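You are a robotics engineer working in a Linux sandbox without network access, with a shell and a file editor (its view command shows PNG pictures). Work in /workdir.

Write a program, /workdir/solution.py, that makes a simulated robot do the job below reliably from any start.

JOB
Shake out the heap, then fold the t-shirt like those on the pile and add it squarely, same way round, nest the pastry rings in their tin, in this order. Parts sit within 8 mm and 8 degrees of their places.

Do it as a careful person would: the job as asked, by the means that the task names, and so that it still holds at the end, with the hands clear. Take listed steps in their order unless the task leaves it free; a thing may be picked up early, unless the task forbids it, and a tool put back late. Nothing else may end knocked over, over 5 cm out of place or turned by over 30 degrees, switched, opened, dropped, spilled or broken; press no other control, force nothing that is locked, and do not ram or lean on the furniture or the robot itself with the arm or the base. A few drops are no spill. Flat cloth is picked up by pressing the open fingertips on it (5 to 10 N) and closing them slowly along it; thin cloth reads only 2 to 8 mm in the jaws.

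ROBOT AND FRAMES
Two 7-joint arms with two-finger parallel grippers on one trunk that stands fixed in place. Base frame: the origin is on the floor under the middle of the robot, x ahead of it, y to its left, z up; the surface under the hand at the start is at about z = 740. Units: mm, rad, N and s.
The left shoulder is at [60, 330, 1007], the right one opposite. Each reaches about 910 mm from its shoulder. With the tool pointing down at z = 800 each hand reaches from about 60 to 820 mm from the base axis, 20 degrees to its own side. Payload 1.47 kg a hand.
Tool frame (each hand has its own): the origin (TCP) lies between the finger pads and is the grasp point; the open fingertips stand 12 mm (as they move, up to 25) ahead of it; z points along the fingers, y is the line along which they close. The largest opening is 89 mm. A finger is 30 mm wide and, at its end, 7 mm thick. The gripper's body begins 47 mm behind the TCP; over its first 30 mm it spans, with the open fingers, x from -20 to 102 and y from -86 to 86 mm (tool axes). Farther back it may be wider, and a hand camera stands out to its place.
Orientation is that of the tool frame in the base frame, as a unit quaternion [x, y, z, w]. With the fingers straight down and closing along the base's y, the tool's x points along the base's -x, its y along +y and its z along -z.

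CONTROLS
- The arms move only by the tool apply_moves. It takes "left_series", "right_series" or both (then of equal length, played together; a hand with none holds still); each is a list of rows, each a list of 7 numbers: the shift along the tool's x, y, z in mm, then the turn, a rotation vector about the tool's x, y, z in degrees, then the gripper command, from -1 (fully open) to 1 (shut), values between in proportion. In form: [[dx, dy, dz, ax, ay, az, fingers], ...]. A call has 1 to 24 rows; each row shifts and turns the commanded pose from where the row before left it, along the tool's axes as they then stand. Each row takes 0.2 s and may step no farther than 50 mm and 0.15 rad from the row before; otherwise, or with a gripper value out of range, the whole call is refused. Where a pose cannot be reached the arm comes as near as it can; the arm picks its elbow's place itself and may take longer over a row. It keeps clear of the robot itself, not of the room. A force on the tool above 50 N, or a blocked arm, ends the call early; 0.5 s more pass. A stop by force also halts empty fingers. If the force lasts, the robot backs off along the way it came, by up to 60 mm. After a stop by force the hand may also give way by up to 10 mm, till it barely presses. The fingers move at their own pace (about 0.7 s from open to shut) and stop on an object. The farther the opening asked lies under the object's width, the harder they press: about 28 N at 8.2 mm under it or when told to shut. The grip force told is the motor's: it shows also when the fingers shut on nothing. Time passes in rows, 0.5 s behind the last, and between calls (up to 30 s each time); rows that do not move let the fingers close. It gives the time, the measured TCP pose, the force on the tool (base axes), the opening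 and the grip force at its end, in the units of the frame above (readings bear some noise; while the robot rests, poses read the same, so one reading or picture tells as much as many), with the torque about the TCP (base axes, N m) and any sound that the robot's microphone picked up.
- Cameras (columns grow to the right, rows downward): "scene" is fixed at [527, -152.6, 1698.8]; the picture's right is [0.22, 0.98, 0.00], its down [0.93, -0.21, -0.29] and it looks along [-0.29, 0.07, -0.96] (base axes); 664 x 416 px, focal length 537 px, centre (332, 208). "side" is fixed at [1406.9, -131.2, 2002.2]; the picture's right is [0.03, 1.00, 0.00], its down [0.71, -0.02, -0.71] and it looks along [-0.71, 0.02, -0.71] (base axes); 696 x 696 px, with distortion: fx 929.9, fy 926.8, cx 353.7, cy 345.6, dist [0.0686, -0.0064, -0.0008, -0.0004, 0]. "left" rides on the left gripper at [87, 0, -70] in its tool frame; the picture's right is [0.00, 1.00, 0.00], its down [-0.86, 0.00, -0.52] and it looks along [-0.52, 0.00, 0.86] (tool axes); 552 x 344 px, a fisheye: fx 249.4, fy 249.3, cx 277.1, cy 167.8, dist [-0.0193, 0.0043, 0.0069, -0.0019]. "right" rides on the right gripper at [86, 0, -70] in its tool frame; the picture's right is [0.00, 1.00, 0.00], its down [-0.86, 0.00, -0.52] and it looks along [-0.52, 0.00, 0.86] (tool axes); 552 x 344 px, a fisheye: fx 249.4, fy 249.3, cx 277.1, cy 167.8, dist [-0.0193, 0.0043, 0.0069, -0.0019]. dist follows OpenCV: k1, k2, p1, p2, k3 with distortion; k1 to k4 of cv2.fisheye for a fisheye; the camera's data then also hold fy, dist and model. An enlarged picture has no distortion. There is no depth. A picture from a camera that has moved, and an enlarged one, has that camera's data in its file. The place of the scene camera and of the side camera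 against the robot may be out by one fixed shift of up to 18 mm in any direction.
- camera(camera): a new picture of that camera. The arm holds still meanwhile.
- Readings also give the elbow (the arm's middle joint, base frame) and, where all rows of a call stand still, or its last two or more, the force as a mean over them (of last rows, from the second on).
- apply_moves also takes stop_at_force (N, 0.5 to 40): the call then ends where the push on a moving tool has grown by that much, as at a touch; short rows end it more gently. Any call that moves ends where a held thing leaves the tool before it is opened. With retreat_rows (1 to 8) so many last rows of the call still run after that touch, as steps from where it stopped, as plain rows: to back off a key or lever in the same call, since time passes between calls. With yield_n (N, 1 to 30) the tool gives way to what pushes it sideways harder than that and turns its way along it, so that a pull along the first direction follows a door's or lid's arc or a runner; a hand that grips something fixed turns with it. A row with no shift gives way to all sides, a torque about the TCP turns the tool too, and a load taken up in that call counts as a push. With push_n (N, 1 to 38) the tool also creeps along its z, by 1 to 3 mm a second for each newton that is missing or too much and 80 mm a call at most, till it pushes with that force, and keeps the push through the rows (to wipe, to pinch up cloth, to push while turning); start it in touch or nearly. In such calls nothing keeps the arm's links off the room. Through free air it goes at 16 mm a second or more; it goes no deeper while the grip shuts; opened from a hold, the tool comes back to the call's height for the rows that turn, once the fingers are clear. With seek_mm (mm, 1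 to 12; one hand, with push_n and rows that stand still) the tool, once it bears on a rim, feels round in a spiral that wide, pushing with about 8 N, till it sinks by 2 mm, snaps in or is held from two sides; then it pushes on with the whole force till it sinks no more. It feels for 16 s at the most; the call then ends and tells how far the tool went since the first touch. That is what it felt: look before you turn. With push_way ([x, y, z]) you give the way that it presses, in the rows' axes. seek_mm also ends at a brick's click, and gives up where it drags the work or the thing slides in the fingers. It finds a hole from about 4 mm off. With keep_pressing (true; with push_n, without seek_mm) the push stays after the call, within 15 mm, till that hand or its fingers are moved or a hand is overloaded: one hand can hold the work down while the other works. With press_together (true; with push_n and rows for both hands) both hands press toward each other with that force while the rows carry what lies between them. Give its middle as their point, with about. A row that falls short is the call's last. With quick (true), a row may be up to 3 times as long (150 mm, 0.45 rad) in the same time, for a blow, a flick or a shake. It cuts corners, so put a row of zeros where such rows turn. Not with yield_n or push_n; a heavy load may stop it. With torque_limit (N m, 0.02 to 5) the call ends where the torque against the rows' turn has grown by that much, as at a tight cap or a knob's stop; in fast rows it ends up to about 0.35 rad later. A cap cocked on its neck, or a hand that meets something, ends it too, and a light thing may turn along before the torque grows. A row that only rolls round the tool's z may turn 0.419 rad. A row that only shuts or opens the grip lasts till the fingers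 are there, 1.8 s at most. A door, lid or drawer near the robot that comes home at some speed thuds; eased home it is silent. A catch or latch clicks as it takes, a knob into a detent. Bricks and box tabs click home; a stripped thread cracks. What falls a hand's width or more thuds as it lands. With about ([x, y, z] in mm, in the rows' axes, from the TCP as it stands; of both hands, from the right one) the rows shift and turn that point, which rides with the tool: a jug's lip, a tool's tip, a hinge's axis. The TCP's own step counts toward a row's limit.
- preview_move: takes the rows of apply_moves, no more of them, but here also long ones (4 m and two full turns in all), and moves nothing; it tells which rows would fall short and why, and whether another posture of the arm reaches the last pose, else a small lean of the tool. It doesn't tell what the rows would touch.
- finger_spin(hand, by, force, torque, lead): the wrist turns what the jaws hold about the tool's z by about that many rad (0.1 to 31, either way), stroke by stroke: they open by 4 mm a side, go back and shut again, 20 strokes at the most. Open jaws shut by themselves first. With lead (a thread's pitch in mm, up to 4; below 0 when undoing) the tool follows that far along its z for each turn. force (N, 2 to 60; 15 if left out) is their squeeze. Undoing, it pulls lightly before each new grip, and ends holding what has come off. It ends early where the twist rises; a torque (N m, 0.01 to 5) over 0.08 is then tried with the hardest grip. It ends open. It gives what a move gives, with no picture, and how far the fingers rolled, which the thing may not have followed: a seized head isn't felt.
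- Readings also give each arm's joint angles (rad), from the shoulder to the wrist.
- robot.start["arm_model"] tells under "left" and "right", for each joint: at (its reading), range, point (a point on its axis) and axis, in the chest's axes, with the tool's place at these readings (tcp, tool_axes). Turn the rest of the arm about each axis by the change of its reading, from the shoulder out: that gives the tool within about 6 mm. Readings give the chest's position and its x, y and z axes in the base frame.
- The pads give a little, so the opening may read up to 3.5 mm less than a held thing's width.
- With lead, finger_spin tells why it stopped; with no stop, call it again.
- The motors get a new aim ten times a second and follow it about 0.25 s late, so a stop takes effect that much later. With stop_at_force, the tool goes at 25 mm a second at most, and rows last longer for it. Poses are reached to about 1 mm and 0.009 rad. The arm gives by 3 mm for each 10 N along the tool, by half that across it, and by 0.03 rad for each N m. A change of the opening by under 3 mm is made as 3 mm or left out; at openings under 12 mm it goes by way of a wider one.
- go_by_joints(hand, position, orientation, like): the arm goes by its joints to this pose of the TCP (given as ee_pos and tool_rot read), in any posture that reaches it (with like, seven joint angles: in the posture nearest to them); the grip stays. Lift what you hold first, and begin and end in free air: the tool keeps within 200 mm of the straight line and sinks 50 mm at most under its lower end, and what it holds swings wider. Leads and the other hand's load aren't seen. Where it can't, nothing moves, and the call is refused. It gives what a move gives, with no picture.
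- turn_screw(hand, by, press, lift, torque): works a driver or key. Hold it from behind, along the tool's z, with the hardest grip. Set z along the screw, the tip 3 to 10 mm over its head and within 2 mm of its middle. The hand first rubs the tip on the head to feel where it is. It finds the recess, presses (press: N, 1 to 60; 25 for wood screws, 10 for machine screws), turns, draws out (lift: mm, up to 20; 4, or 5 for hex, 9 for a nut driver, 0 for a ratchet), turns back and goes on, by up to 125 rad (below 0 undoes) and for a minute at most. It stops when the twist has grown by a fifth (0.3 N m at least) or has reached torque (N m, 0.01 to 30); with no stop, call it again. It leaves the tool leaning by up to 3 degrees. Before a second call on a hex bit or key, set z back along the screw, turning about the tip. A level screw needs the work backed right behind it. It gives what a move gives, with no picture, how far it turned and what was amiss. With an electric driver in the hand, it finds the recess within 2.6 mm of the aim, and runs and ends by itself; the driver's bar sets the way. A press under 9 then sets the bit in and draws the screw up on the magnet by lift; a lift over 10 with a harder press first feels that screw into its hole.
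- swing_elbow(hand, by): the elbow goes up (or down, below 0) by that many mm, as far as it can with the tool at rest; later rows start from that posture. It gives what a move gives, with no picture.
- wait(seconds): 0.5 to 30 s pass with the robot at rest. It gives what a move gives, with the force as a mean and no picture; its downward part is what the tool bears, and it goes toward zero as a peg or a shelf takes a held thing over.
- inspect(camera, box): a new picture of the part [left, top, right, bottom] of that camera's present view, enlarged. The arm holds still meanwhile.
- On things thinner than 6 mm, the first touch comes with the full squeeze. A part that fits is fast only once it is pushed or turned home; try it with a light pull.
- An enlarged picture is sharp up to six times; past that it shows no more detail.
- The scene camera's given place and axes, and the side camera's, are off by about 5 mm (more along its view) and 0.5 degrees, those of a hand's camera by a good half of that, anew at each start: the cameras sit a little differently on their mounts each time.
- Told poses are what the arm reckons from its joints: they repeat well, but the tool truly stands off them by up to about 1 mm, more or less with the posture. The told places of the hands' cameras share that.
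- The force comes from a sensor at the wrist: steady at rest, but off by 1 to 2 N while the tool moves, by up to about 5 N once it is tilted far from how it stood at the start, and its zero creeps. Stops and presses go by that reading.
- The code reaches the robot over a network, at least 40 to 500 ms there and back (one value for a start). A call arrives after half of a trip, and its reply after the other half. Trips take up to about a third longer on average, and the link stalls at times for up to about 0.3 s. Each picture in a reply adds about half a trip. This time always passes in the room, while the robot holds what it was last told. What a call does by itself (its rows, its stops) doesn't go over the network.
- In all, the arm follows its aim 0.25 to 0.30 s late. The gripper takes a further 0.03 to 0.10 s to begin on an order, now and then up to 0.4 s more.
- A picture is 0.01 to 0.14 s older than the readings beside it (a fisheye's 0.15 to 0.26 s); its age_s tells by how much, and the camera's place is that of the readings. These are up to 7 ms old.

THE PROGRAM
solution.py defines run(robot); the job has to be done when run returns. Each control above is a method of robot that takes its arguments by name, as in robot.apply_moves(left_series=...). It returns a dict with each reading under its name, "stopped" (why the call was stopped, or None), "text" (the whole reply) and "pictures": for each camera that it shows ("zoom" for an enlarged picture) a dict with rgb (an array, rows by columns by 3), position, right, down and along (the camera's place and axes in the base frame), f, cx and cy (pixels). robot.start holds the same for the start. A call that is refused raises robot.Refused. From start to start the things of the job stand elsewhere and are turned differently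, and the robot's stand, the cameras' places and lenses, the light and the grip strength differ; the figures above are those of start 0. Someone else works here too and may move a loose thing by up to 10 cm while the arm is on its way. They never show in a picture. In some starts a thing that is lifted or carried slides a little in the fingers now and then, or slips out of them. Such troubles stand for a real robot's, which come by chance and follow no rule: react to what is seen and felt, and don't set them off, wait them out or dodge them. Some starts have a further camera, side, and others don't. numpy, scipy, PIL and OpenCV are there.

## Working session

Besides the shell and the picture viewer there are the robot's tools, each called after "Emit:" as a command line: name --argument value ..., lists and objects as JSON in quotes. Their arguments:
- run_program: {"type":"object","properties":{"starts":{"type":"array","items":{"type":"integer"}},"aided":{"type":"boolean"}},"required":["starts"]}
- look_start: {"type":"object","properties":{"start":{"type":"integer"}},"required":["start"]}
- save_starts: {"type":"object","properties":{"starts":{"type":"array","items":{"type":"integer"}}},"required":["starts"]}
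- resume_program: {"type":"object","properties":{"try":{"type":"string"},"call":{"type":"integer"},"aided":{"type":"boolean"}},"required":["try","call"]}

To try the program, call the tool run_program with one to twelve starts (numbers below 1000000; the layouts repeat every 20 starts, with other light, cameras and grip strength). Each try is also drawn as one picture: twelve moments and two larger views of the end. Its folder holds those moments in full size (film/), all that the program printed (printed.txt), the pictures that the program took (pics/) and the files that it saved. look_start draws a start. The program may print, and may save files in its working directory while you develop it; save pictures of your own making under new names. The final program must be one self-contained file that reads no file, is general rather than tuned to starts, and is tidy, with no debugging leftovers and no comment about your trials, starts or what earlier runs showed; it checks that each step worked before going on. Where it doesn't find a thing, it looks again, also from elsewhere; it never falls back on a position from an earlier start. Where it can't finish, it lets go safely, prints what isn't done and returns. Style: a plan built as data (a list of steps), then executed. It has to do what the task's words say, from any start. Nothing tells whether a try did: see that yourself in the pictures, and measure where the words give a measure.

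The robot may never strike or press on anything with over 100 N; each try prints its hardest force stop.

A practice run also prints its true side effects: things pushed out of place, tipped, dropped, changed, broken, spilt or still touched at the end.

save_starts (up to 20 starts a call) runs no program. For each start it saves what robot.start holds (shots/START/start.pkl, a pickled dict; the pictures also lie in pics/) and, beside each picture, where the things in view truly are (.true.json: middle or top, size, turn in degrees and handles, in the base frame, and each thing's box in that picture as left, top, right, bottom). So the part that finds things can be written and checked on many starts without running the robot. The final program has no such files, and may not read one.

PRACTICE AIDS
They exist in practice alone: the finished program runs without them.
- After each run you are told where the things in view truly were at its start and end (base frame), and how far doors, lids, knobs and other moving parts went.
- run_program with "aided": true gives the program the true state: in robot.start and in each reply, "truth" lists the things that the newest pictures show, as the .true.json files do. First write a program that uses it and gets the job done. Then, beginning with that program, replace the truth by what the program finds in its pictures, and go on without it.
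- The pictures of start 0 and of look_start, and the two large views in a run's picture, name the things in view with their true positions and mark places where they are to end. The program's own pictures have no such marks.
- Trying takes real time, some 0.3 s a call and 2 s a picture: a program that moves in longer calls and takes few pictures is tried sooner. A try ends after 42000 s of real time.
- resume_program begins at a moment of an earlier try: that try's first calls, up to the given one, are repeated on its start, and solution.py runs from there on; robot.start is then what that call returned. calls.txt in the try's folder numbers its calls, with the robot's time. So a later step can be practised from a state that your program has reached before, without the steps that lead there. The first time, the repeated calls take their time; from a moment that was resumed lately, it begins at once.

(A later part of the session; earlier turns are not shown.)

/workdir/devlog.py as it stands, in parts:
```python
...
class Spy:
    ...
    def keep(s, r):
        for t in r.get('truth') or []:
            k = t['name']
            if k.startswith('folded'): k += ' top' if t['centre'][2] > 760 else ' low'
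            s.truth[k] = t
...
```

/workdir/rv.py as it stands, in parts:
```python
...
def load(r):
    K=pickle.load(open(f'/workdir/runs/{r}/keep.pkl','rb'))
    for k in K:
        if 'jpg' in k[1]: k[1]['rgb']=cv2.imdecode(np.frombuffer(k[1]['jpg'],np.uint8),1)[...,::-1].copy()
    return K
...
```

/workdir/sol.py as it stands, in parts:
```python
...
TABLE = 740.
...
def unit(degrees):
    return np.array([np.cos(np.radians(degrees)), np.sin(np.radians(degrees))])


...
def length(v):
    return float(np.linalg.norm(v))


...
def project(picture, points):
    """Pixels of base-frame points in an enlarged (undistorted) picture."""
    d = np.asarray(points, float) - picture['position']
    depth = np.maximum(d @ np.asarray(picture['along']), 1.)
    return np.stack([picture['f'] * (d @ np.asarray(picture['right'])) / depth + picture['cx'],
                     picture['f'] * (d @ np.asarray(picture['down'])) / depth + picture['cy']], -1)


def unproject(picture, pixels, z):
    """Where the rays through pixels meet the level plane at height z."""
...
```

View /tmp/a.png

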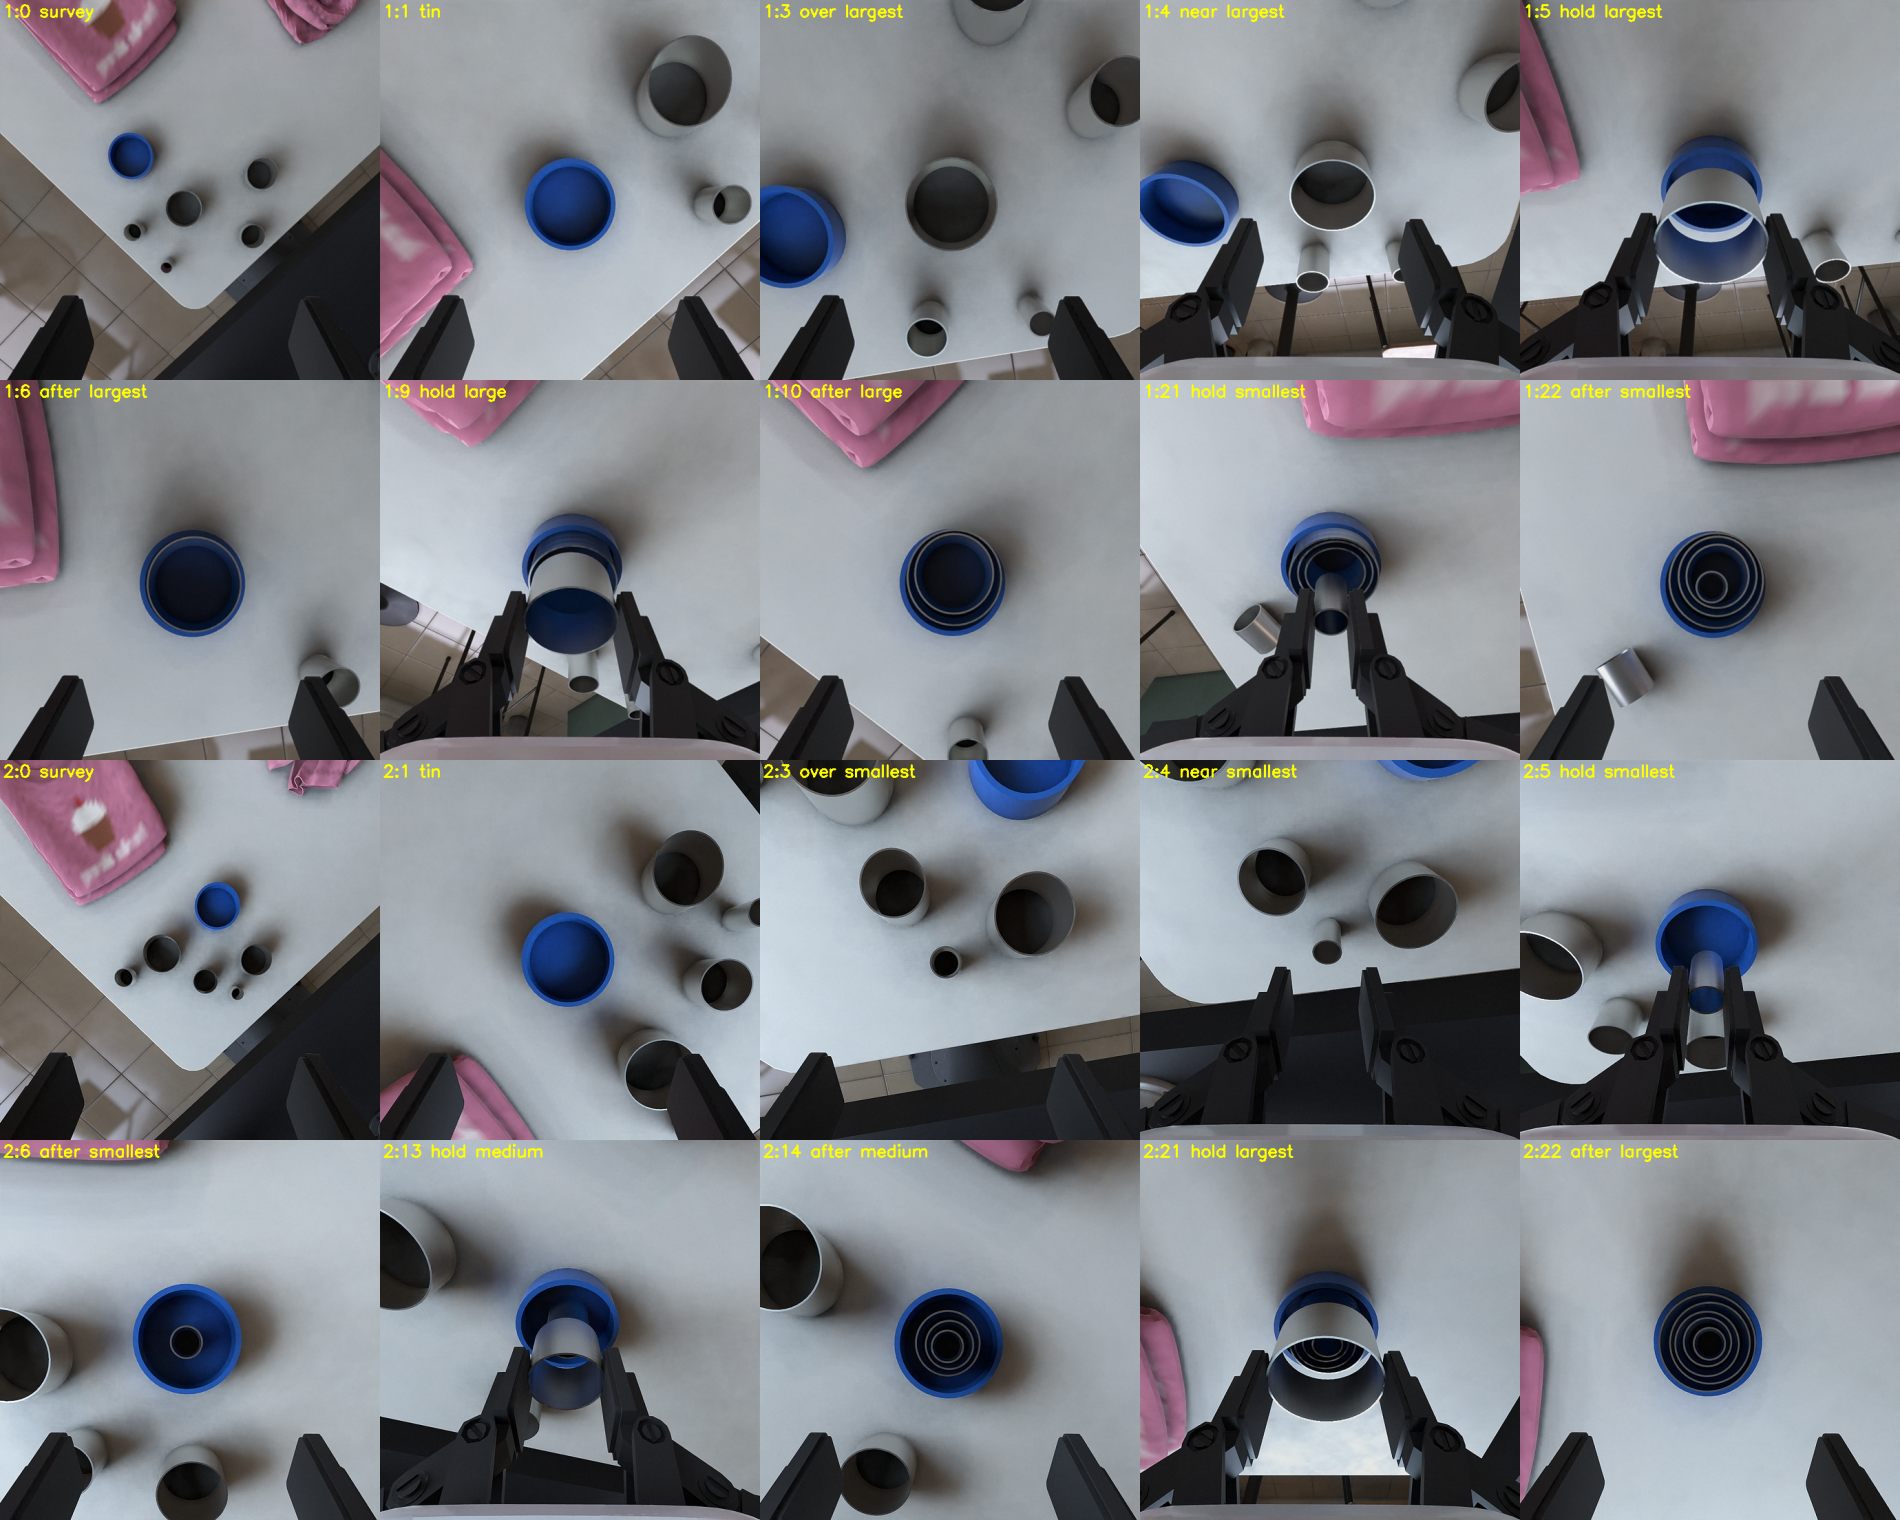

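```bash
cd /workdir; cat > /tmp/ringv.py <<'E'
import sys; sys.path.insert(0,'/workdir')
from sol import *
import pickle
RING_HEIGHT,TIN_RADIUS,TIN_HEIGHT,WALL=32.,35.,22.,1.3
def level_view(picture, xy, z, reach, cell):
    n=int(reach/cell); grid = np.asarray(xy) + cell * np.stack(np.meshgrid(*[np.arange(-n,n+1.)] * 2, indexing='ij'), -1)
    pixels = project(picture, np.dstack([grid, np.full(grid.shape[:2], z)])).astype(np.float32)
    return grid, cv2.remap(picture['rgb'].astype(np.float32), pixels[..., 0], pixels[..., 1], cv2.INTER_CUBIC, borderMode=cv2.BORDER_REPLICATE)
def find_rim(picture, xy, z, diameter, reach=12., cell=.25, wall=WALL):
    radius=diameter/2
    grid,rgb=level_view(picture,xy,z,radius+reach+1,cell)
    shade=cv2.GaussianBlur(np.log(rgb[...,:2].mean(2).clip(0)+12),(0,0),.35/cell)
    gx,gy=np.gradient(shade,cell)
    n=int(reach/cell); m=grid.shape[0]//2; score=0
    angles=np.arange(0,360,4.)
    for angle in angles:
        way=unit(angle); s=0
        for r in (radius,radius-wall):
            i,j=np.round(m+way*r/cell).astype(int); win=np.s_[i-n:i+n+1,j-n:j+n+1]
            across,along=abs(gx[win]*way[0]+gy[win]*way[1]),abs(gx[win]*way[1]-gy[win]*way[0])
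            s=s+np.tanh(np.maximum(across-1.5*along,0)/.25)
        score=score+s/2/len(angles)
    best=np.unravel_index(np.argmax(score),score.shape)
    return grid[m-n+best[0],m-n+best[1]],score.max()
def blueness(picture):
    rgb=cv2.GaussianBlur(picture['rgb'].astype(np.float32),(0,0),1.)+6
    return (rgb[...,2]-rgb[...,0])/(rgb[...,2]+rgb[...,0])
def find_tin(picture,xy=None):
    blue=ndimage.binary_opening(blueness(picture)>.27,iterations=1)
    outline=max(cv2.findContours(np.uint8(blue),cv2.RETR_EXTERNAL,cv2.CHAIN_APPROX_NONE)[0],key=len)[:,0]
    foot,top=(unproject(picture,outline,z) for z in (TABLE,TABLE+TIN_HEIGHT))
    def misses(c):
        share=np.clip(((c-foot)*(top-foot)).sum(1)/((top-foot)**2).sum(1),0,1)
        return np.linalg.norm(foot+share[:,None]*(top-foot)-c,axis=1)-TIN_RADIUS
    c0=(foot.mean(0)+top.mean(0))/2
    cands=[c0+np.array([a,b]) for a in np.arange(-30,31,2.) for b in np.arange(-30,31,2.)]
    c=max(cands,key=lambda c:np.exp(-(misses(c)/1.5)**2).sum())
    c=least_squares(misses,c,loss='arctan',f_scale=.7).x
    ok=abs(misses(c))<1
    return c,len(np.unique(np.floor(np.arctan2(*(foot[ok]-c).T)*36/2/np.pi)))/36,np.median(misses(c)[ok])
D={'largest':58,'large':48.5,'medium':39,'small':29.5,'smallest':20}
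if __name__=='__main__':
  for s in range(7):
    K=pickle.load(open(f'/workdir/runs/009_start{s}/keep.pkl','rb')); A=[];B=[];C=[];E=[]
    for n,(tag,p,tr,tcp,q) in enumerate(K):
        p={a:np.array(b) for a,b in p.items()}; R=Rotation.from_quat(q); x=R.apply([1,0,0])[:2]; x/=length(x); T=np.array([x,[x[1],-x[0]]])
        w=tag.split()
        if w[0]=='near':
            t=np.array(tr[w[1]+' pastry ring']['centre']); c,sc=find_rim(p,tcp[:2],772,D[w[1]]); e=T@(c-t[:2]); A.append('%5.1f,%5.1f(%.2f)'%(*e,sc))
        if w[0]=='hold':
            t=np.array(tr['ring tin']['centre']); c,sc,md=find_tin(p); e=T@(c-t[:2]); B.append('%5.1f,%5.1f(%.2f)'%(*e,sc))
        if w[0]=='after':
            t=np.array(tr[w[1]+' pastry ring']['centre']); c,sc=find_rim(p,tr['ring tin']['centre'][:2],776,D[w[1]]); e=T@(c-t[:2]); C.append('%5.1f,%5.1f(%.2f)'%(*e,sc))
            t=np.array(tr['ring tin']['centre']); c,sc,md=find_tin(p); e=T@(c-t[:2]); E.append('%5.1f,%5.1f(%.2f)'%(*e,md))
    print(s,'near ',*A); print('  hold ',*B); print('  after',*C); print('  tin  ',*E)
E
python3 /tmp/ringv.py; grep -hE "SET" runs/009_start[046]/log.txt | cut -c1-60 | paste - - - - -
```

```text
0 near   37.5, 68.6(0.01)   4.6, -1.6(0.78)   5.0, -1.9(0.70)   3.7, -0.2(0.72)   5.1, -0.5(0.78)
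  hold    4.5, -1.8(0.83)   4.3, -1.1(0.69)   3.5, -1.7(0.44)   4.5, -1.1(0.64)  -1.3, -2.7(0.44)
  after  21.3,182.1(0.11)   4.5, -0.7(1.00)   4.2, -1.6(0.98)   3.3, -0.2(0.93)   4.7, -1.0(0.85)
  tin     4.3, -1.7(0.15)   5.1, -0.9(0.31)   3.5, -1.8(0.20)   4.7, -1.0(0.22)   4.7, -1.6(-0.02)
1 near    0.9,  1.7(0.60)   1.4,  0.3(0.54)   0.6, -0.1(0.60)   2.8,  0.2(0.67)   1.6,  0.3(0.78)
  hold   -4.9, -0.4(0.39)  -5.8, -0.9(0.53) -12.4, -2.7(0.50) -10.9,  6.2(0.53) -11.0,  2.8(0.53)
  after  -0.1, -0.5(0.87)   0.4,  0.7(0.96)  -6.7,  5.7(0.49)  56.9, 74.6(0.46)  -0.2,  0.5(1.00)
  tin     1.1, -0.4(-0.14)   1.6,  1.6(-0.12)  -1.4, -1.0(-0.15)   1.9,  1.6(-0.18)   0.7,  1.7(-0.13)
2 near    4.4, -2.3(0.93)   3.3, -3.1(0.77)   4.9, -2.0(0.81)   4.9, -2.0(0.84)   2.8, -3.6(0.81)
  hold    3.2, -1.8(0.67)   1.8, -2.9(0.58)   3.7, -1.9(0.69)   2.9, -2.0(0.61)   1.9, -3.0(0.53)
  after   3.2, -2.1(1.00)   3.6, -2.9(1.00)   0.8, -0.8(1.00)   3.4, -2.1(1.00)   3.2, -3.0(0.94)
  tin     3.6, -1.6(0.11)   4.1, -2.7(0.10)   0.4, -0.4(-0.02)   4.0, -1.8(-0.04)   3.9, -2.7(-0.23)
3 near    1.4,  0.4(0.65)  -9.1, 50.8(0.08)   2.4, -0.9(0.62)  -0.1, -0.5(0.64)   0.3, -0.2(0.61)
  hold   -0.5, -1.3(0.53)  -1.9, -0.5(0.53)  -4.7, -0.5(0.44)  -2.3, -1.3(0.42)  -1.3,  1.0(0.39)
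  after   0.2,  1.5(0.69) 101.0, -1.1(0.41)   1.2, -1.0(0.92)  -0.3, -1.3(0.93)   7.9, -1.6(0.45)
  tin    -1.5,  1.1(-0.15)  -1.4,  1.5(-0.15)   0.6, -0.2(-0.13)  -3.0, -0.8(-0.07)  -3.1, -0.0(-0.08)
4 near    5.0, -0.0(0.65)   2.7, -1.2(0.39)   4.4,  0.8(0.50)   2.7, -3.1(0.36)   4.2, -3.5(0.32)
  hold   -4.5, -0.9(0.50)  -5.6, -0.5(0.53)   0.2,  2.0(0.36)  -5.9, -0.7(0.53)  -6.2, -0.4(0.53)
  after   1.2, -1.0(0.76)   1.5, -0.3(0.75)   2.0, -0.0(0.81)   0.5, -0.7(0.76)   2.7,  5.9(0.50)
  tin     0.1, -1.5(-0.07)  -0.2, -2.2(-0.09)   1.2, -2.1(-0.06)  -0.7, -0.4(-0.01)  19.5,-18.4(0.02)
5 near   -1.8, -1.7(0.75)  -1.9, -1.5(0.77)  -1.2, -1.5(0.65)  -1.2, -1.4(0.80)  -2.3, -0.9(0.74)
  hold   -4.5, -2.4(0.47) -16.9, -1.2(0.50) -17.2, -1.8(0.50)  -3.9, -2.7(0.50) -11.9, -4.6(0.42)
  after  -2.3, -1.0(0.77)  -2.5, -2.8(0.90)  -4.0, -2.2(0.91)  -1.6, -1.8(0.96)  -2.5, -1.7(0.97)
  tin    -2.3, -0.2(-0.20)  -2.5, -1.3(-0.21)  -3.1, -2.1(-0.19)  -3.1, -1.3(-0.20)  -2.4, -0.5(-0.21)
6 near    2.3, -0.7(0.64)   0.8, -1.4(0.88)   2.2, -1.8(0.65)   0.8, -0.6(0.77)   2.7, -0.6(0.69)
  hold   -2.7, -2.2(0.42)  -7.0,  0.8(0.44)  -3.6, -2.2(0.44)  -2.6, -0.2(0.42)  -3.7, -1.5(0.44)
  after  -1.5, -2.8(1.00)  -0.7,  1.3(1.00)  -1.1, -2.3(1.00)  -1.8,  0.7(1.00)  -0.5, -1.7(0.92)
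  tin    -1.1, -1.7(-0.27)  -0.6,  0.9(-0.35)   0.0, -1.7(-0.21)  -0.6,  0.4(-0.24)  -0.1, -0.1(-0.13)
SET smallest True [0.8, -0.4, 0.3] [0.2, 0.0, 0.5]	SET small False [0.4, 0.4, 1.6] [-0.1, -0.1, 0.7]	SET medium False [0.3, 0.1, 2.4] [-0.1, -0.2, 0.7]	SET large False [-0.2, 0.1, 0.9] [0.5, 0.1, 0.6]	SET largest False [0.7, 0.3, 32.8] [-0.1, -0.1, 0.3]
SET smallest True [0.8, 0.5, -0.3] [-0.1, 0.1, -0.1]	SET small False [-0.4, 0.1, 35.0] [0.0, -0.1, 1.1]	SET medium False [-0.1, -0.5, 34.0] [0.0, 0.1, 0.5]	SET large False [0.7, 1.1, 32.3] [-0.3, 0.2, 0.4]	SET largest False [0.5, -0.5, 31.4] [-0.2, 0.2, 0.4]
SET smallest False [-0.1, -0.1, 1.9] [0.2, 0.2, 0.2]	SET small False [0.5, 0.3, 2.7] [0.1, 0.1, 0.1]	SET medium False [-0.6, 0.2, 1.3] [0.3, 0.1, 0.2]	SET large True [-1.1, -0.4, 0.4] [-0.2, 0.2, 0.0]	SET largest False [-0.3, -0.5, 31.3] [0.2, 0.2, -0.5]
```

```bash
cd /workdir; ls; cat build.sh; wc -l src/*.py; ls /tmp/ringv.py
```

```text
__pycache__
build.sh
coll.py
core.py
corn.py
dev.py
devlog.py
devwrap.py
dry.py
exp004.py
exp007.py
exp008.py
exp009.py
fake.py
kin.py
lib.py
mont.py
pics
pinches.py
runs
rv.py
shots
sol.py
solution.py
src
src_011
src_012
start0
viz
wrap010k.py
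wrap011.py
wrap012.py
#!/bin/bash
# joins src/*.py into sol.py (the self-contained program)
cd /workdir; cat src/[a-z]_*.py > sol.py; python3 -c "import sol"
  227 src/a_motion.py
  153 src/b_vision.py
  395 src/c_shirt.py
   37 src/z_plan.py
  812 total
/tmp/ringv.py
```

```bash
cd /workdir; cat src/a_motion.py
```

```text
from collections import namedtuple

import cv2
import numpy as np
from scipy import ndimage
from scipy.optimize import least_squares
from scipy.spatial.transform import Rotation

LEFT, RIGHT = HANDS = ('left', 'right')
OTHER = {LEFT: RIGHT, RIGHT: LEFT}
SIDE = {LEFT: 1, RIGHT: -1}
SHOULDER = {hand: np.array([60., 330. * SIDE[hand], 1007.]) for hand in HANDS}
CAMERA_ON_TOOL = np.array([86.5, 0., -70.])
FULL_GAP = 88.7
TABLE = 740.
TIP, FINGER = 24., 7.
UP = np.array([0., 0., 1.])
FAST, BRISK = 125., 80.
AREA_X, AREA_Y = (222., 720.), (-580., -115.)
PILE_TOP = 782.
FOLDED = np.array([229., 189.])
HALF_SHIRT = np.array([(0, 0), (0, 159), (252, 159), (247, 202), (323, 240), (390, 122), (430, 50), (419, 0)], float)
SHIRT_PARTS = {'hem': (0, 1), 'side': (1, 2), 'sleeve': (2, 5), 'shoulder': (5, 7)}
HEM_CORNER, SLEEVE_TIP, NECK_CORNER = HALF_SHIRT[[1, 4, 6]]
WIDEST_SPAN = 435.
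HEM_FLAP, PAST_NECK, STRIP_WIDTH, HEM_WIDTH = 78., 47., 190., 170.
FOLD_GAP, FOLD_RISE, FOLD_SLACK = 36., .75, {LEFT: 20., RIGHT: 42.}
EdgeGrip = namedtuple('EdgeGrip', 'inset gap lean')
HEM_GRIP, FOLD_GRIP = EdgeGrip(12., 36., 6.), EdgeGrip(12., 42., 14.)
SPLAY, CLOSEST_SPAN = 12., 142.
DRAG_HEIGHT, DRAG_SAG, FOLD_LOSS = 160., 76., 15.
BITE, OVERSHOOT, END_LEAN = 22., 22., 35.
MOST_SETBACKS = 4
POINTING_DOWN = Rotation.from_euler('x', 180, degrees=True)


def unit(degrees):
    return np.array([np.cos(np.radians(degrees)), np.sin(np.radians(degrees))])


def bearing(v):
    return float(np.degrees(np.arctan2(v[1], v[0])))


def length(v):
    return float(np.linalg.norm(v))


def wrap(angle, around=0., period=360.):
    """The angle plus as many periods as bring it nearest to `around`."""
    return around + (angle - around + period / 2) % period - period / 2


def at(xy, z):
    return np.array([xy[0], xy[1], z], float)


def outward(hand, xy):
    return bearing(np.asarray(xy)[:2] - SHOULDER[hand][:2])


def tool_frame(spin, lean):
    """Fingers down, camera toward the bearing `spin`, then the fingers tipped toward `lean` (degrees)."""
    tip = Rotation.from_rotvec([lean[1], -lean[0], 0.], degrees=True)
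    return tip * Rotation.from_euler('z', spin, degrees=True) * POINTING_DOWN


def lean_needed(hand, place, lean=(0., 0.)):
    """How much the tool has to lean outward, on top of `lean`, for the wrist to stay within the arm's length."""
    more = np.arange(0., 80., .5)
    leans = np.radians(np.asarray(lean) + more[:, None] * unit(outward(hand, place)))
    tilt = np.linalg.norm(leans, axis=1, keepdims=True)
    ways = np.hstack([leans * np.sinc(tilt / np.pi), -np.cos(tilt)])
    wrist = place - 269 * ways - SHOULDER[hand]
    along = (wrist * ways).sum(1)
    across = np.linalg.norm(wrist - along[:, None] * ways, axis=1)
    return float(more[np.argmin(np.maximum(np.hypot(along, across - 76), 634.))])


def to(place=None, spin=None, lean=None, gap=None):
    """A goal for one hand; what is left out stays as it is."""
    nan = float('nan')
    return np.r_[[nan] * 3 if place is None else place, nan if spin is None else spin,
                 [nan] * 2 if lean is None else lean, nan if gap is None else gap].astype(float)


def fingertips(place, spin, lean, gap=None):
    """The goal that puts the tips of the nearly closed fingers at `place`."""
    return to(place - TIP * tool_frame(spin, lean).apply(UP), spin, lean, gap)


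def abreast(middle, z, heading, span, leans, gap=None):
    """The goals for both hands close together, in a row across `heading`, the fingers leaning toward it."""
    across = unit(heading + 90)
    return {hand: fingertips(at(middle - SIDE[hand] * span / 2 * across, z), heading + 90,
                             lean * unit(heading) - (hand == RIGHT) * SPLAY * across, gap) for hand, lean in zip(HANDS, leans)}


PARKED = {LEFT: to([330, 20, 1050], -55, (0, 0)), RIGHT: to([330, -540, 1120], 0, (0, 0))}


class Arms:
    """Moves both hands along paths given in the base frame. A pose is x, y, z, spin, lean (2), gap."""

    def __init__(self, robot):
        self.robot = robot
        self.read = dict(robot.start)
        self.pose = {}
        for hand in HANDS:
            frame = self.frame(hand)
            way = frame.apply(UP)
            lean = np.degrees(np.arccos(np.clip(-way[2], -1, 1))) * unit(bearing(way))
            spin = bearing((tool_frame(0., lean) * POINTING_DOWN).inv().apply(frame.apply([1., 0., 0.])))
            wrist = outward(hand, self.place(hand)) + SIDE[hand] * np.degrees(self.read[hand + '_joint angles'][6])
            gap = self.opening(hand) if self.read[hand + '_grasp_force'] < 5 else 0.
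            self.pose[hand] = to(self.place(hand), wrap(spin, wrist), lean, gap)

    def call(self, name, **arguments):
        reply = getattr(self.robot, name)(**arguments)
        self.read.update(reply)
        return reply

    def place(self, hand):
        return np.array(self.read[hand + '_ee_pos'], float)

    def frame(self, hand):
        return Rotation.from_quat(self.read[hand + '_tool_rot'])

    def opening(self, hand):
        return self.read[hand + '_opening']

    @staticmethod
    def reachable_frame(hand, pose):
        more = lean_needed(hand, pose[:3], pose[4:6])
        return tool_frame(pose[3], pose[4:6] + more * unit(outward(hand, pose)))

    def spread(self, poses, leg, step, turn):
        """The poses, one per row, that lead from `poses` through a leg at the given pace."""
        goals = {h: np.where(np.isnan(leg.get(h, to())), p, leg.get(h, to())) for h, p in poses.items()}
        share = np.linspace(0, 1, 25)
        cost = np.full(len(share) - 1, 1e-9)
        for h in poses:
            line = poses[h] + share[:, None] * (goals[h] - poses[h])
            frames = Rotation.concatenate([self.reachable_frame(h, p) for p in line])
            cost = np.maximum.reduce([cost, np.linalg.norm(np.diff(line[:, :3], axis=0), axis=1) / step,
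                                      (frames[:-1].inv() * frames[1:]).magnitude() / turn])
        rows = max(leg.get('rows', 1), int(np.ceil(cost.sum() - 1e-3)))
        stops = np.interp(np.arange(1, rows + 1) / rows, np.r_[0, np.cumsum(cost)] / cost.sum(), share)
        return [{h: poses[h] + s * (goals[h] - poses[h]) for h in poses} for s in stops]

    def move(self, *legs, step=48., **options):
        """Plays legs ({hand: goal}, with 'rows' to slow one down). Tells whether all of them ran."""
        quick = step > 50 or any(leg.get('step', 0) > 50 for leg in legs)
        most_step, most_turn = (149., .448) if quick else (49.8, .149)
        track = [{h: self.pose[h] for h in HANDS if any(h in leg for leg in legs)}]
        for leg in legs:
            pace = leg.get('step', step)
            track += self.spread(track[-1], leg, pace, min(.4, max(.135, pace / 300)) if quick else .135)
        if quick:
            options['quick'] = True
        for first in range(1, len(track), 24):
            part = track[first:first + 24]
            series = {}
            for h in part[0]:
                place, frame, rows = self.place(h), self.frame(h), []
                for pose in (poses[h] for poses in part):
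                    shift = frame.inv().apply(pose[:3] - place)
                    twist = (frame.inv() * self.reachable_frame(h, pose)).as_rotvec()
                    shift *= most_step / max(most_step, length(shift))
                    twist *= most_turn / max(most_turn, length(twist))
                    rows.append([*shift, *np.degrees(twist), np.clip(1 - 2 * pose[6] / FULL_GAP, -1, 1)])
                    place, frame = place + frame.apply(shift), frame * Rotation.from_rotvec(twist)
                series[h + '_series'] = np.round(rows, 5).tolist()
            stopped = self.call('apply_moves', **series, **options)['stopped']
            if 'push_n' not in options:
                stopped = stopped or any(length(p[:3] - self.place(h)) > 18 for h, p in part[-1].items())
            for h in part[0]:
                if stopped:
                    poses = [poses[h] for poses in track[first - 1:first + 24]]
                    self.pose[h] = min(poses[::-1], key=lambda p: length(p[:3] - self.place(h))).copy()
                else:
                    self.pose[h] = part[-1][h].copy()
                if stopped or 'push_n' in options:
                    self.pose[h][:3] = self.place(h)
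            if stopped:
                return False
        return True

    def askew(self, hand):
        """Whether the elbow has wandered off to one side."""
        return abs(self.read[hand + '_joint angles'][2]) > .42

    def take_posture(self, hand, goal):
        """Goes to a pose with the elbow up and the wrist unwound."""
        out = outward(hand, goal)
        like = np.radians([-SIDE[hand] * out, -25, 0, 110, 0, 70, SIDE[hand] * (goal[3] - out)])
        try:
            self.call('go_by_joints', hand=hand, position=goal[:3].tolist(), like=like.tolist(),
                      orientation=self.reachable_frame(hand, goal).as_quat().tolist())
        except self.robot.Refused:
            return
        self.pose[hand][:6] = goal[:6]


def viewpoint(xy, height, spin):
    """The goal that puts the hand's camera straight over xy, with the fingers out of its view."""
    lean = 22. * unit(spin)
    return to(at(xy, TABLE + height) - tool_frame(spin, lean).apply(CAMERA_ON_TOOL), spin, lean, FULL_GAP)


def project(picture, points):
    """Pixels of base-frame points in an enlarged (undistorted) picture."""
    d = np.asarray(points, float) - picture['position']
    depth = np.maximum(d @ np.asarray(picture['along']), 1.)
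    return np.stack([picture['f'] * (d @ np.asarray(picture['right'])) / depth + picture['cx'],
                     picture['f'] * (d @ np.asarray(picture['down'])) / depth + picture['cy']], -1)


def unproject(picture, pixels, z):
    """Where the rays through pixels meet the level plane at height z."""
    pixels = np.asarray(pixels, float)
    ray = (np.asarray(picture['along']) + (pixels[..., :1] - picture['cx']) / picture['f'] * picture['right']
           + (pixels[..., 1:] - picture['cy']) / picture['f'] * picture['down'])
    origin = np.asarray(picture['position'], float)
    return origin[:2] + ray[..., :2] * (z - origin[2]) / ray[..., 2:]
```

```bash
cd /workdir; cat src/b_vision.py
```

```text
class TopView:
    """A picture redrawn as seen from straight above, on the plane at height z."""
    CELL = 2.
    ORIGIN = np.array([130., -760.])
    SHAPE = (390, 520)

    def __init__(self, picture, z):
        self.z, self.eye = z, np.asarray(picture['position'], float)
        self.xy = self.ORIGIN + self.CELL * np.stack(np.indices(self.SHAPE), -1)
        pixels = project(picture, np.dstack([self.xy, np.full(self.SHAPE, z)])).astype(np.float32)
        smooth = cv2.GaussianBlur(picture['rgb'].astype(np.float32), (0, 0), 1.)
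        self.rgb = cv2.remap(smooth, pixels[..., 0], pixels[..., 1], cv2.INTER_LINEAR) + 8
        red, green, blue = np.moveaxis(self.rgb, -1, 0)
        self.pink = ndimage.binary_opening((red + blue > 2.37 * green) & (red > blue) & (blue > .95 * green))

    def hidden_by(self, corners, top):
        """The cells covered by a block that stands on the table."""
        seen = [self.eye[:2] + (corners - self.eye[:2]) * (self.eye[2] - self.z) / (self.eye[2] - z) for z in (TABLE, top)]
        cells = np.round((np.vstack(seen) - self.ORIGIN) / self.CELL).astype(np.int32)[:, ::-1]
        return cv2.fillConvexPoly(np.zeros(self.SHAPE, np.uint8), cv2.convexHull(cells), 1) > 0

    def patches(self, hidden=False):
        """The patches of cloth, the largest first."""
        pink = self.pink & ~np.asarray(hidden)
        labels, count = ndimage.label(ndimage.binary_fill_holes(ndimage.binary_closing(pink, iterations=2)))
        found = [labels == k for k in range(1, count + 1)]
        return [Patch(mask, self.xy[mask], self.xy[ndimage.binary_erosion(mask, iterations=3) & ~pink])
                for mask in sorted(found, key=np.sum, reverse=True) if mask.sum() * self.CELL ** 2 > 6000]


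class Frame(namedtuple('Frame', 'origin heading')):
    """Axes on the table: `ahead` toward the collar, `left` across."""

    @property
    def ahead(self):
        return unit(self.heading)

    @property
    def left(self):
        return unit(self.heading + 90)

    def local(self, points):
        return (points - self.origin) @ np.array([self.ahead, self.left]).T

    def world(self, ahead, left):
        return self.origin + ahead * self.ahead + left * self.left

    def corners(self, size):
        return np.array([self.world(a * size[0] / 2, b * size[1] / 2) for a in (1, -1) for b in (1, -1)])


class Patch(namedtuple('Patch', 'mask points printed')):
    """The cells of a piece of cloth, and those among them that show its print."""

    @property
    def area(self):
        return len(self.points) * TopView.CELL ** 2

    @property
    def face_up(self):
        return len(self.printed) * TopView.CELL ** 2 > 1200

    def box(self):
        """The tightest rectangle: its frame, headed away from the print, and its length and width."""
        middle, size, angle = cv2.minAreaRect(self.points.astype(np.float32))
        if size[0] < size[1]:
            size, angle = size[::-1], angle + 90
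        collar = np.array(middle) - self.printed.mean(0) if self.face_up else unit(0)
        return Frame(np.array(middle), wrap(wrap(angle, bearing(collar), 180))), np.array(size) + TopView.CELL

    def inward(self, tip):
        """The way from a point of the outline into the cloth."""
        way = self.points[np.linalg.norm(self.points - tip, axis=1) < 50].mean(0) - tip
        return way / length(way)

    def corner(self, near, toward):
        """The cloth's corner that is nearest to a place and points toward a bearing."""
        distance = np.linalg.norm(self.points - near, axis=1)
        close = self.points[distance < distance.min() + 30]
        return close[np.argmax(close @ unit(toward))]

    def ends(self, frame, left, width=10.):
        """Where the cloth begins and ends along a line that runs ahead in a frame."""
        local = frame.local(self.points)
        off = abs(local[:, 1] - left)
        along = local[off < off.min() + width, 0]
        return along.min(), along.max()

    def flank(self, frame, side, stations):
        """How far the cloth reaches out to one side of a frame, at each station along it."""
        local = frame.local(self.points)
        return np.array([np.max(side * local[abs(local[:, 0] - s) < 3, 1], initial=-500.) for s in stations])


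def signed_distance(mask, cell):
    """How far each cell lies outside the mask; below zero within it."""
    return cell * np.where(mask, .5 - ndimage.distance_transform_edt(mask), ndimage.distance_transform_edt(~mask) - .5)


class Outline:
    """The outline of a spread t-shirt, laid over a patch of cloth as well as it goes. Its frame stands on the hem."""

    def __init__(self, patch):
        self.distance = signed_distance(patch.mask, TopView.CELL)
        rough = self.search(patch.mask)
        samples = np.vstack([self.samples(part, side) for part in SHIRT_PARTS for side in (1, -1)])
        best = least_squares(lambda x: self.misses(Frame(x[:2], x[2]), samples), [*rough.origin, rough.heading],
                             loss='arctan', f_scale=6, x_scale=[1, 1, .25]).x
        self.frame = Frame(best[:2], wrap(best[2]))

    @staticmethod
    def search(mask):
        cell, radius, middle = 2 * TopView.CELL, 75, NECK_CORNER[0] / 2
        polygon = np.vstack([HALF_SHIRT, HALF_SHIRT[-2:0:-1] * [1, -1]]) - [middle, 0]
        shape = cv2.fillPoly(np.zeros((2 * radius + 1,) * 2, np.uint8), [np.int32(polygon[:, ::-1] / cell + radius + .5)], 1) > 0
        distance = signed_distance(shape, cell)
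        weights = np.float32(.35 * shape - np.sign(distance) * np.clip(1.5 - abs(distance) / 12, 0, 1))
        cloth = np.pad(cv2.resize(np.float32(mask), None, fx=.5, fy=.5, interpolation=cv2.INTER_AREA), radius)

        def match(heading):
            turned = cv2.warpAffine(weights, cv2.getRotationMatrix2D((radius, radius), heading, 1), weights.shape)
            return *cv2.minMaxLoc(cv2.matchTemplate(cloth, turned, cv2.TM_CCORR))[1::2], heading
        _, place, heading = max(map(match, np.arange(-180., 180., 3.)))
        return Frame(TopView.ORIGIN + cell * np.array(place[::-1]) - middle * unit(heading), heading)

    @staticmethod
    def samples(part, side):
        first, last = SHIRT_PARTS[part]
        edges = zip(HALF_SHIRT[first:last], HALF_SHIRT[first + 1:last + 1])
        return np.vstack([np.linspace(a, b, int(length(b - a) / 7), endpoint=False) for a, b in edges]) * [1, side]

    def misses(self, frame, samples):
        cells = (frame.origin + samples @ np.array([frame.ahead, frame.left]) - TopView.ORIGIN) / TopView.CELL
        return ndimage.map_coordinates(self.distance, cells.T, order=1, mode='nearest')

    def shows(self, part, *sides):
        """Whether the cloth follows this part of the outline on the given sides (1 left, -1 right)."""
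        return all(np.mean(abs(self.misses(self.frame, self.samples(part, side))) < 12) > .68 for side in sides)

    def heads(self, heading):
        return abs(wrap(self.frame.heading - heading)) < 26

    def place(self, point, side):
        return self.frame.world(point[0], side * point[1])


def straight_line(stations, values):
    """Slope and offset of the line through most of the values."""
    first, second = np.triu_indices(len(stations), 3)
    slope = np.median((values[second] - values[first]) / (stations[second] - stations[first]))
    return slope, np.median(values - slope * stations)
```

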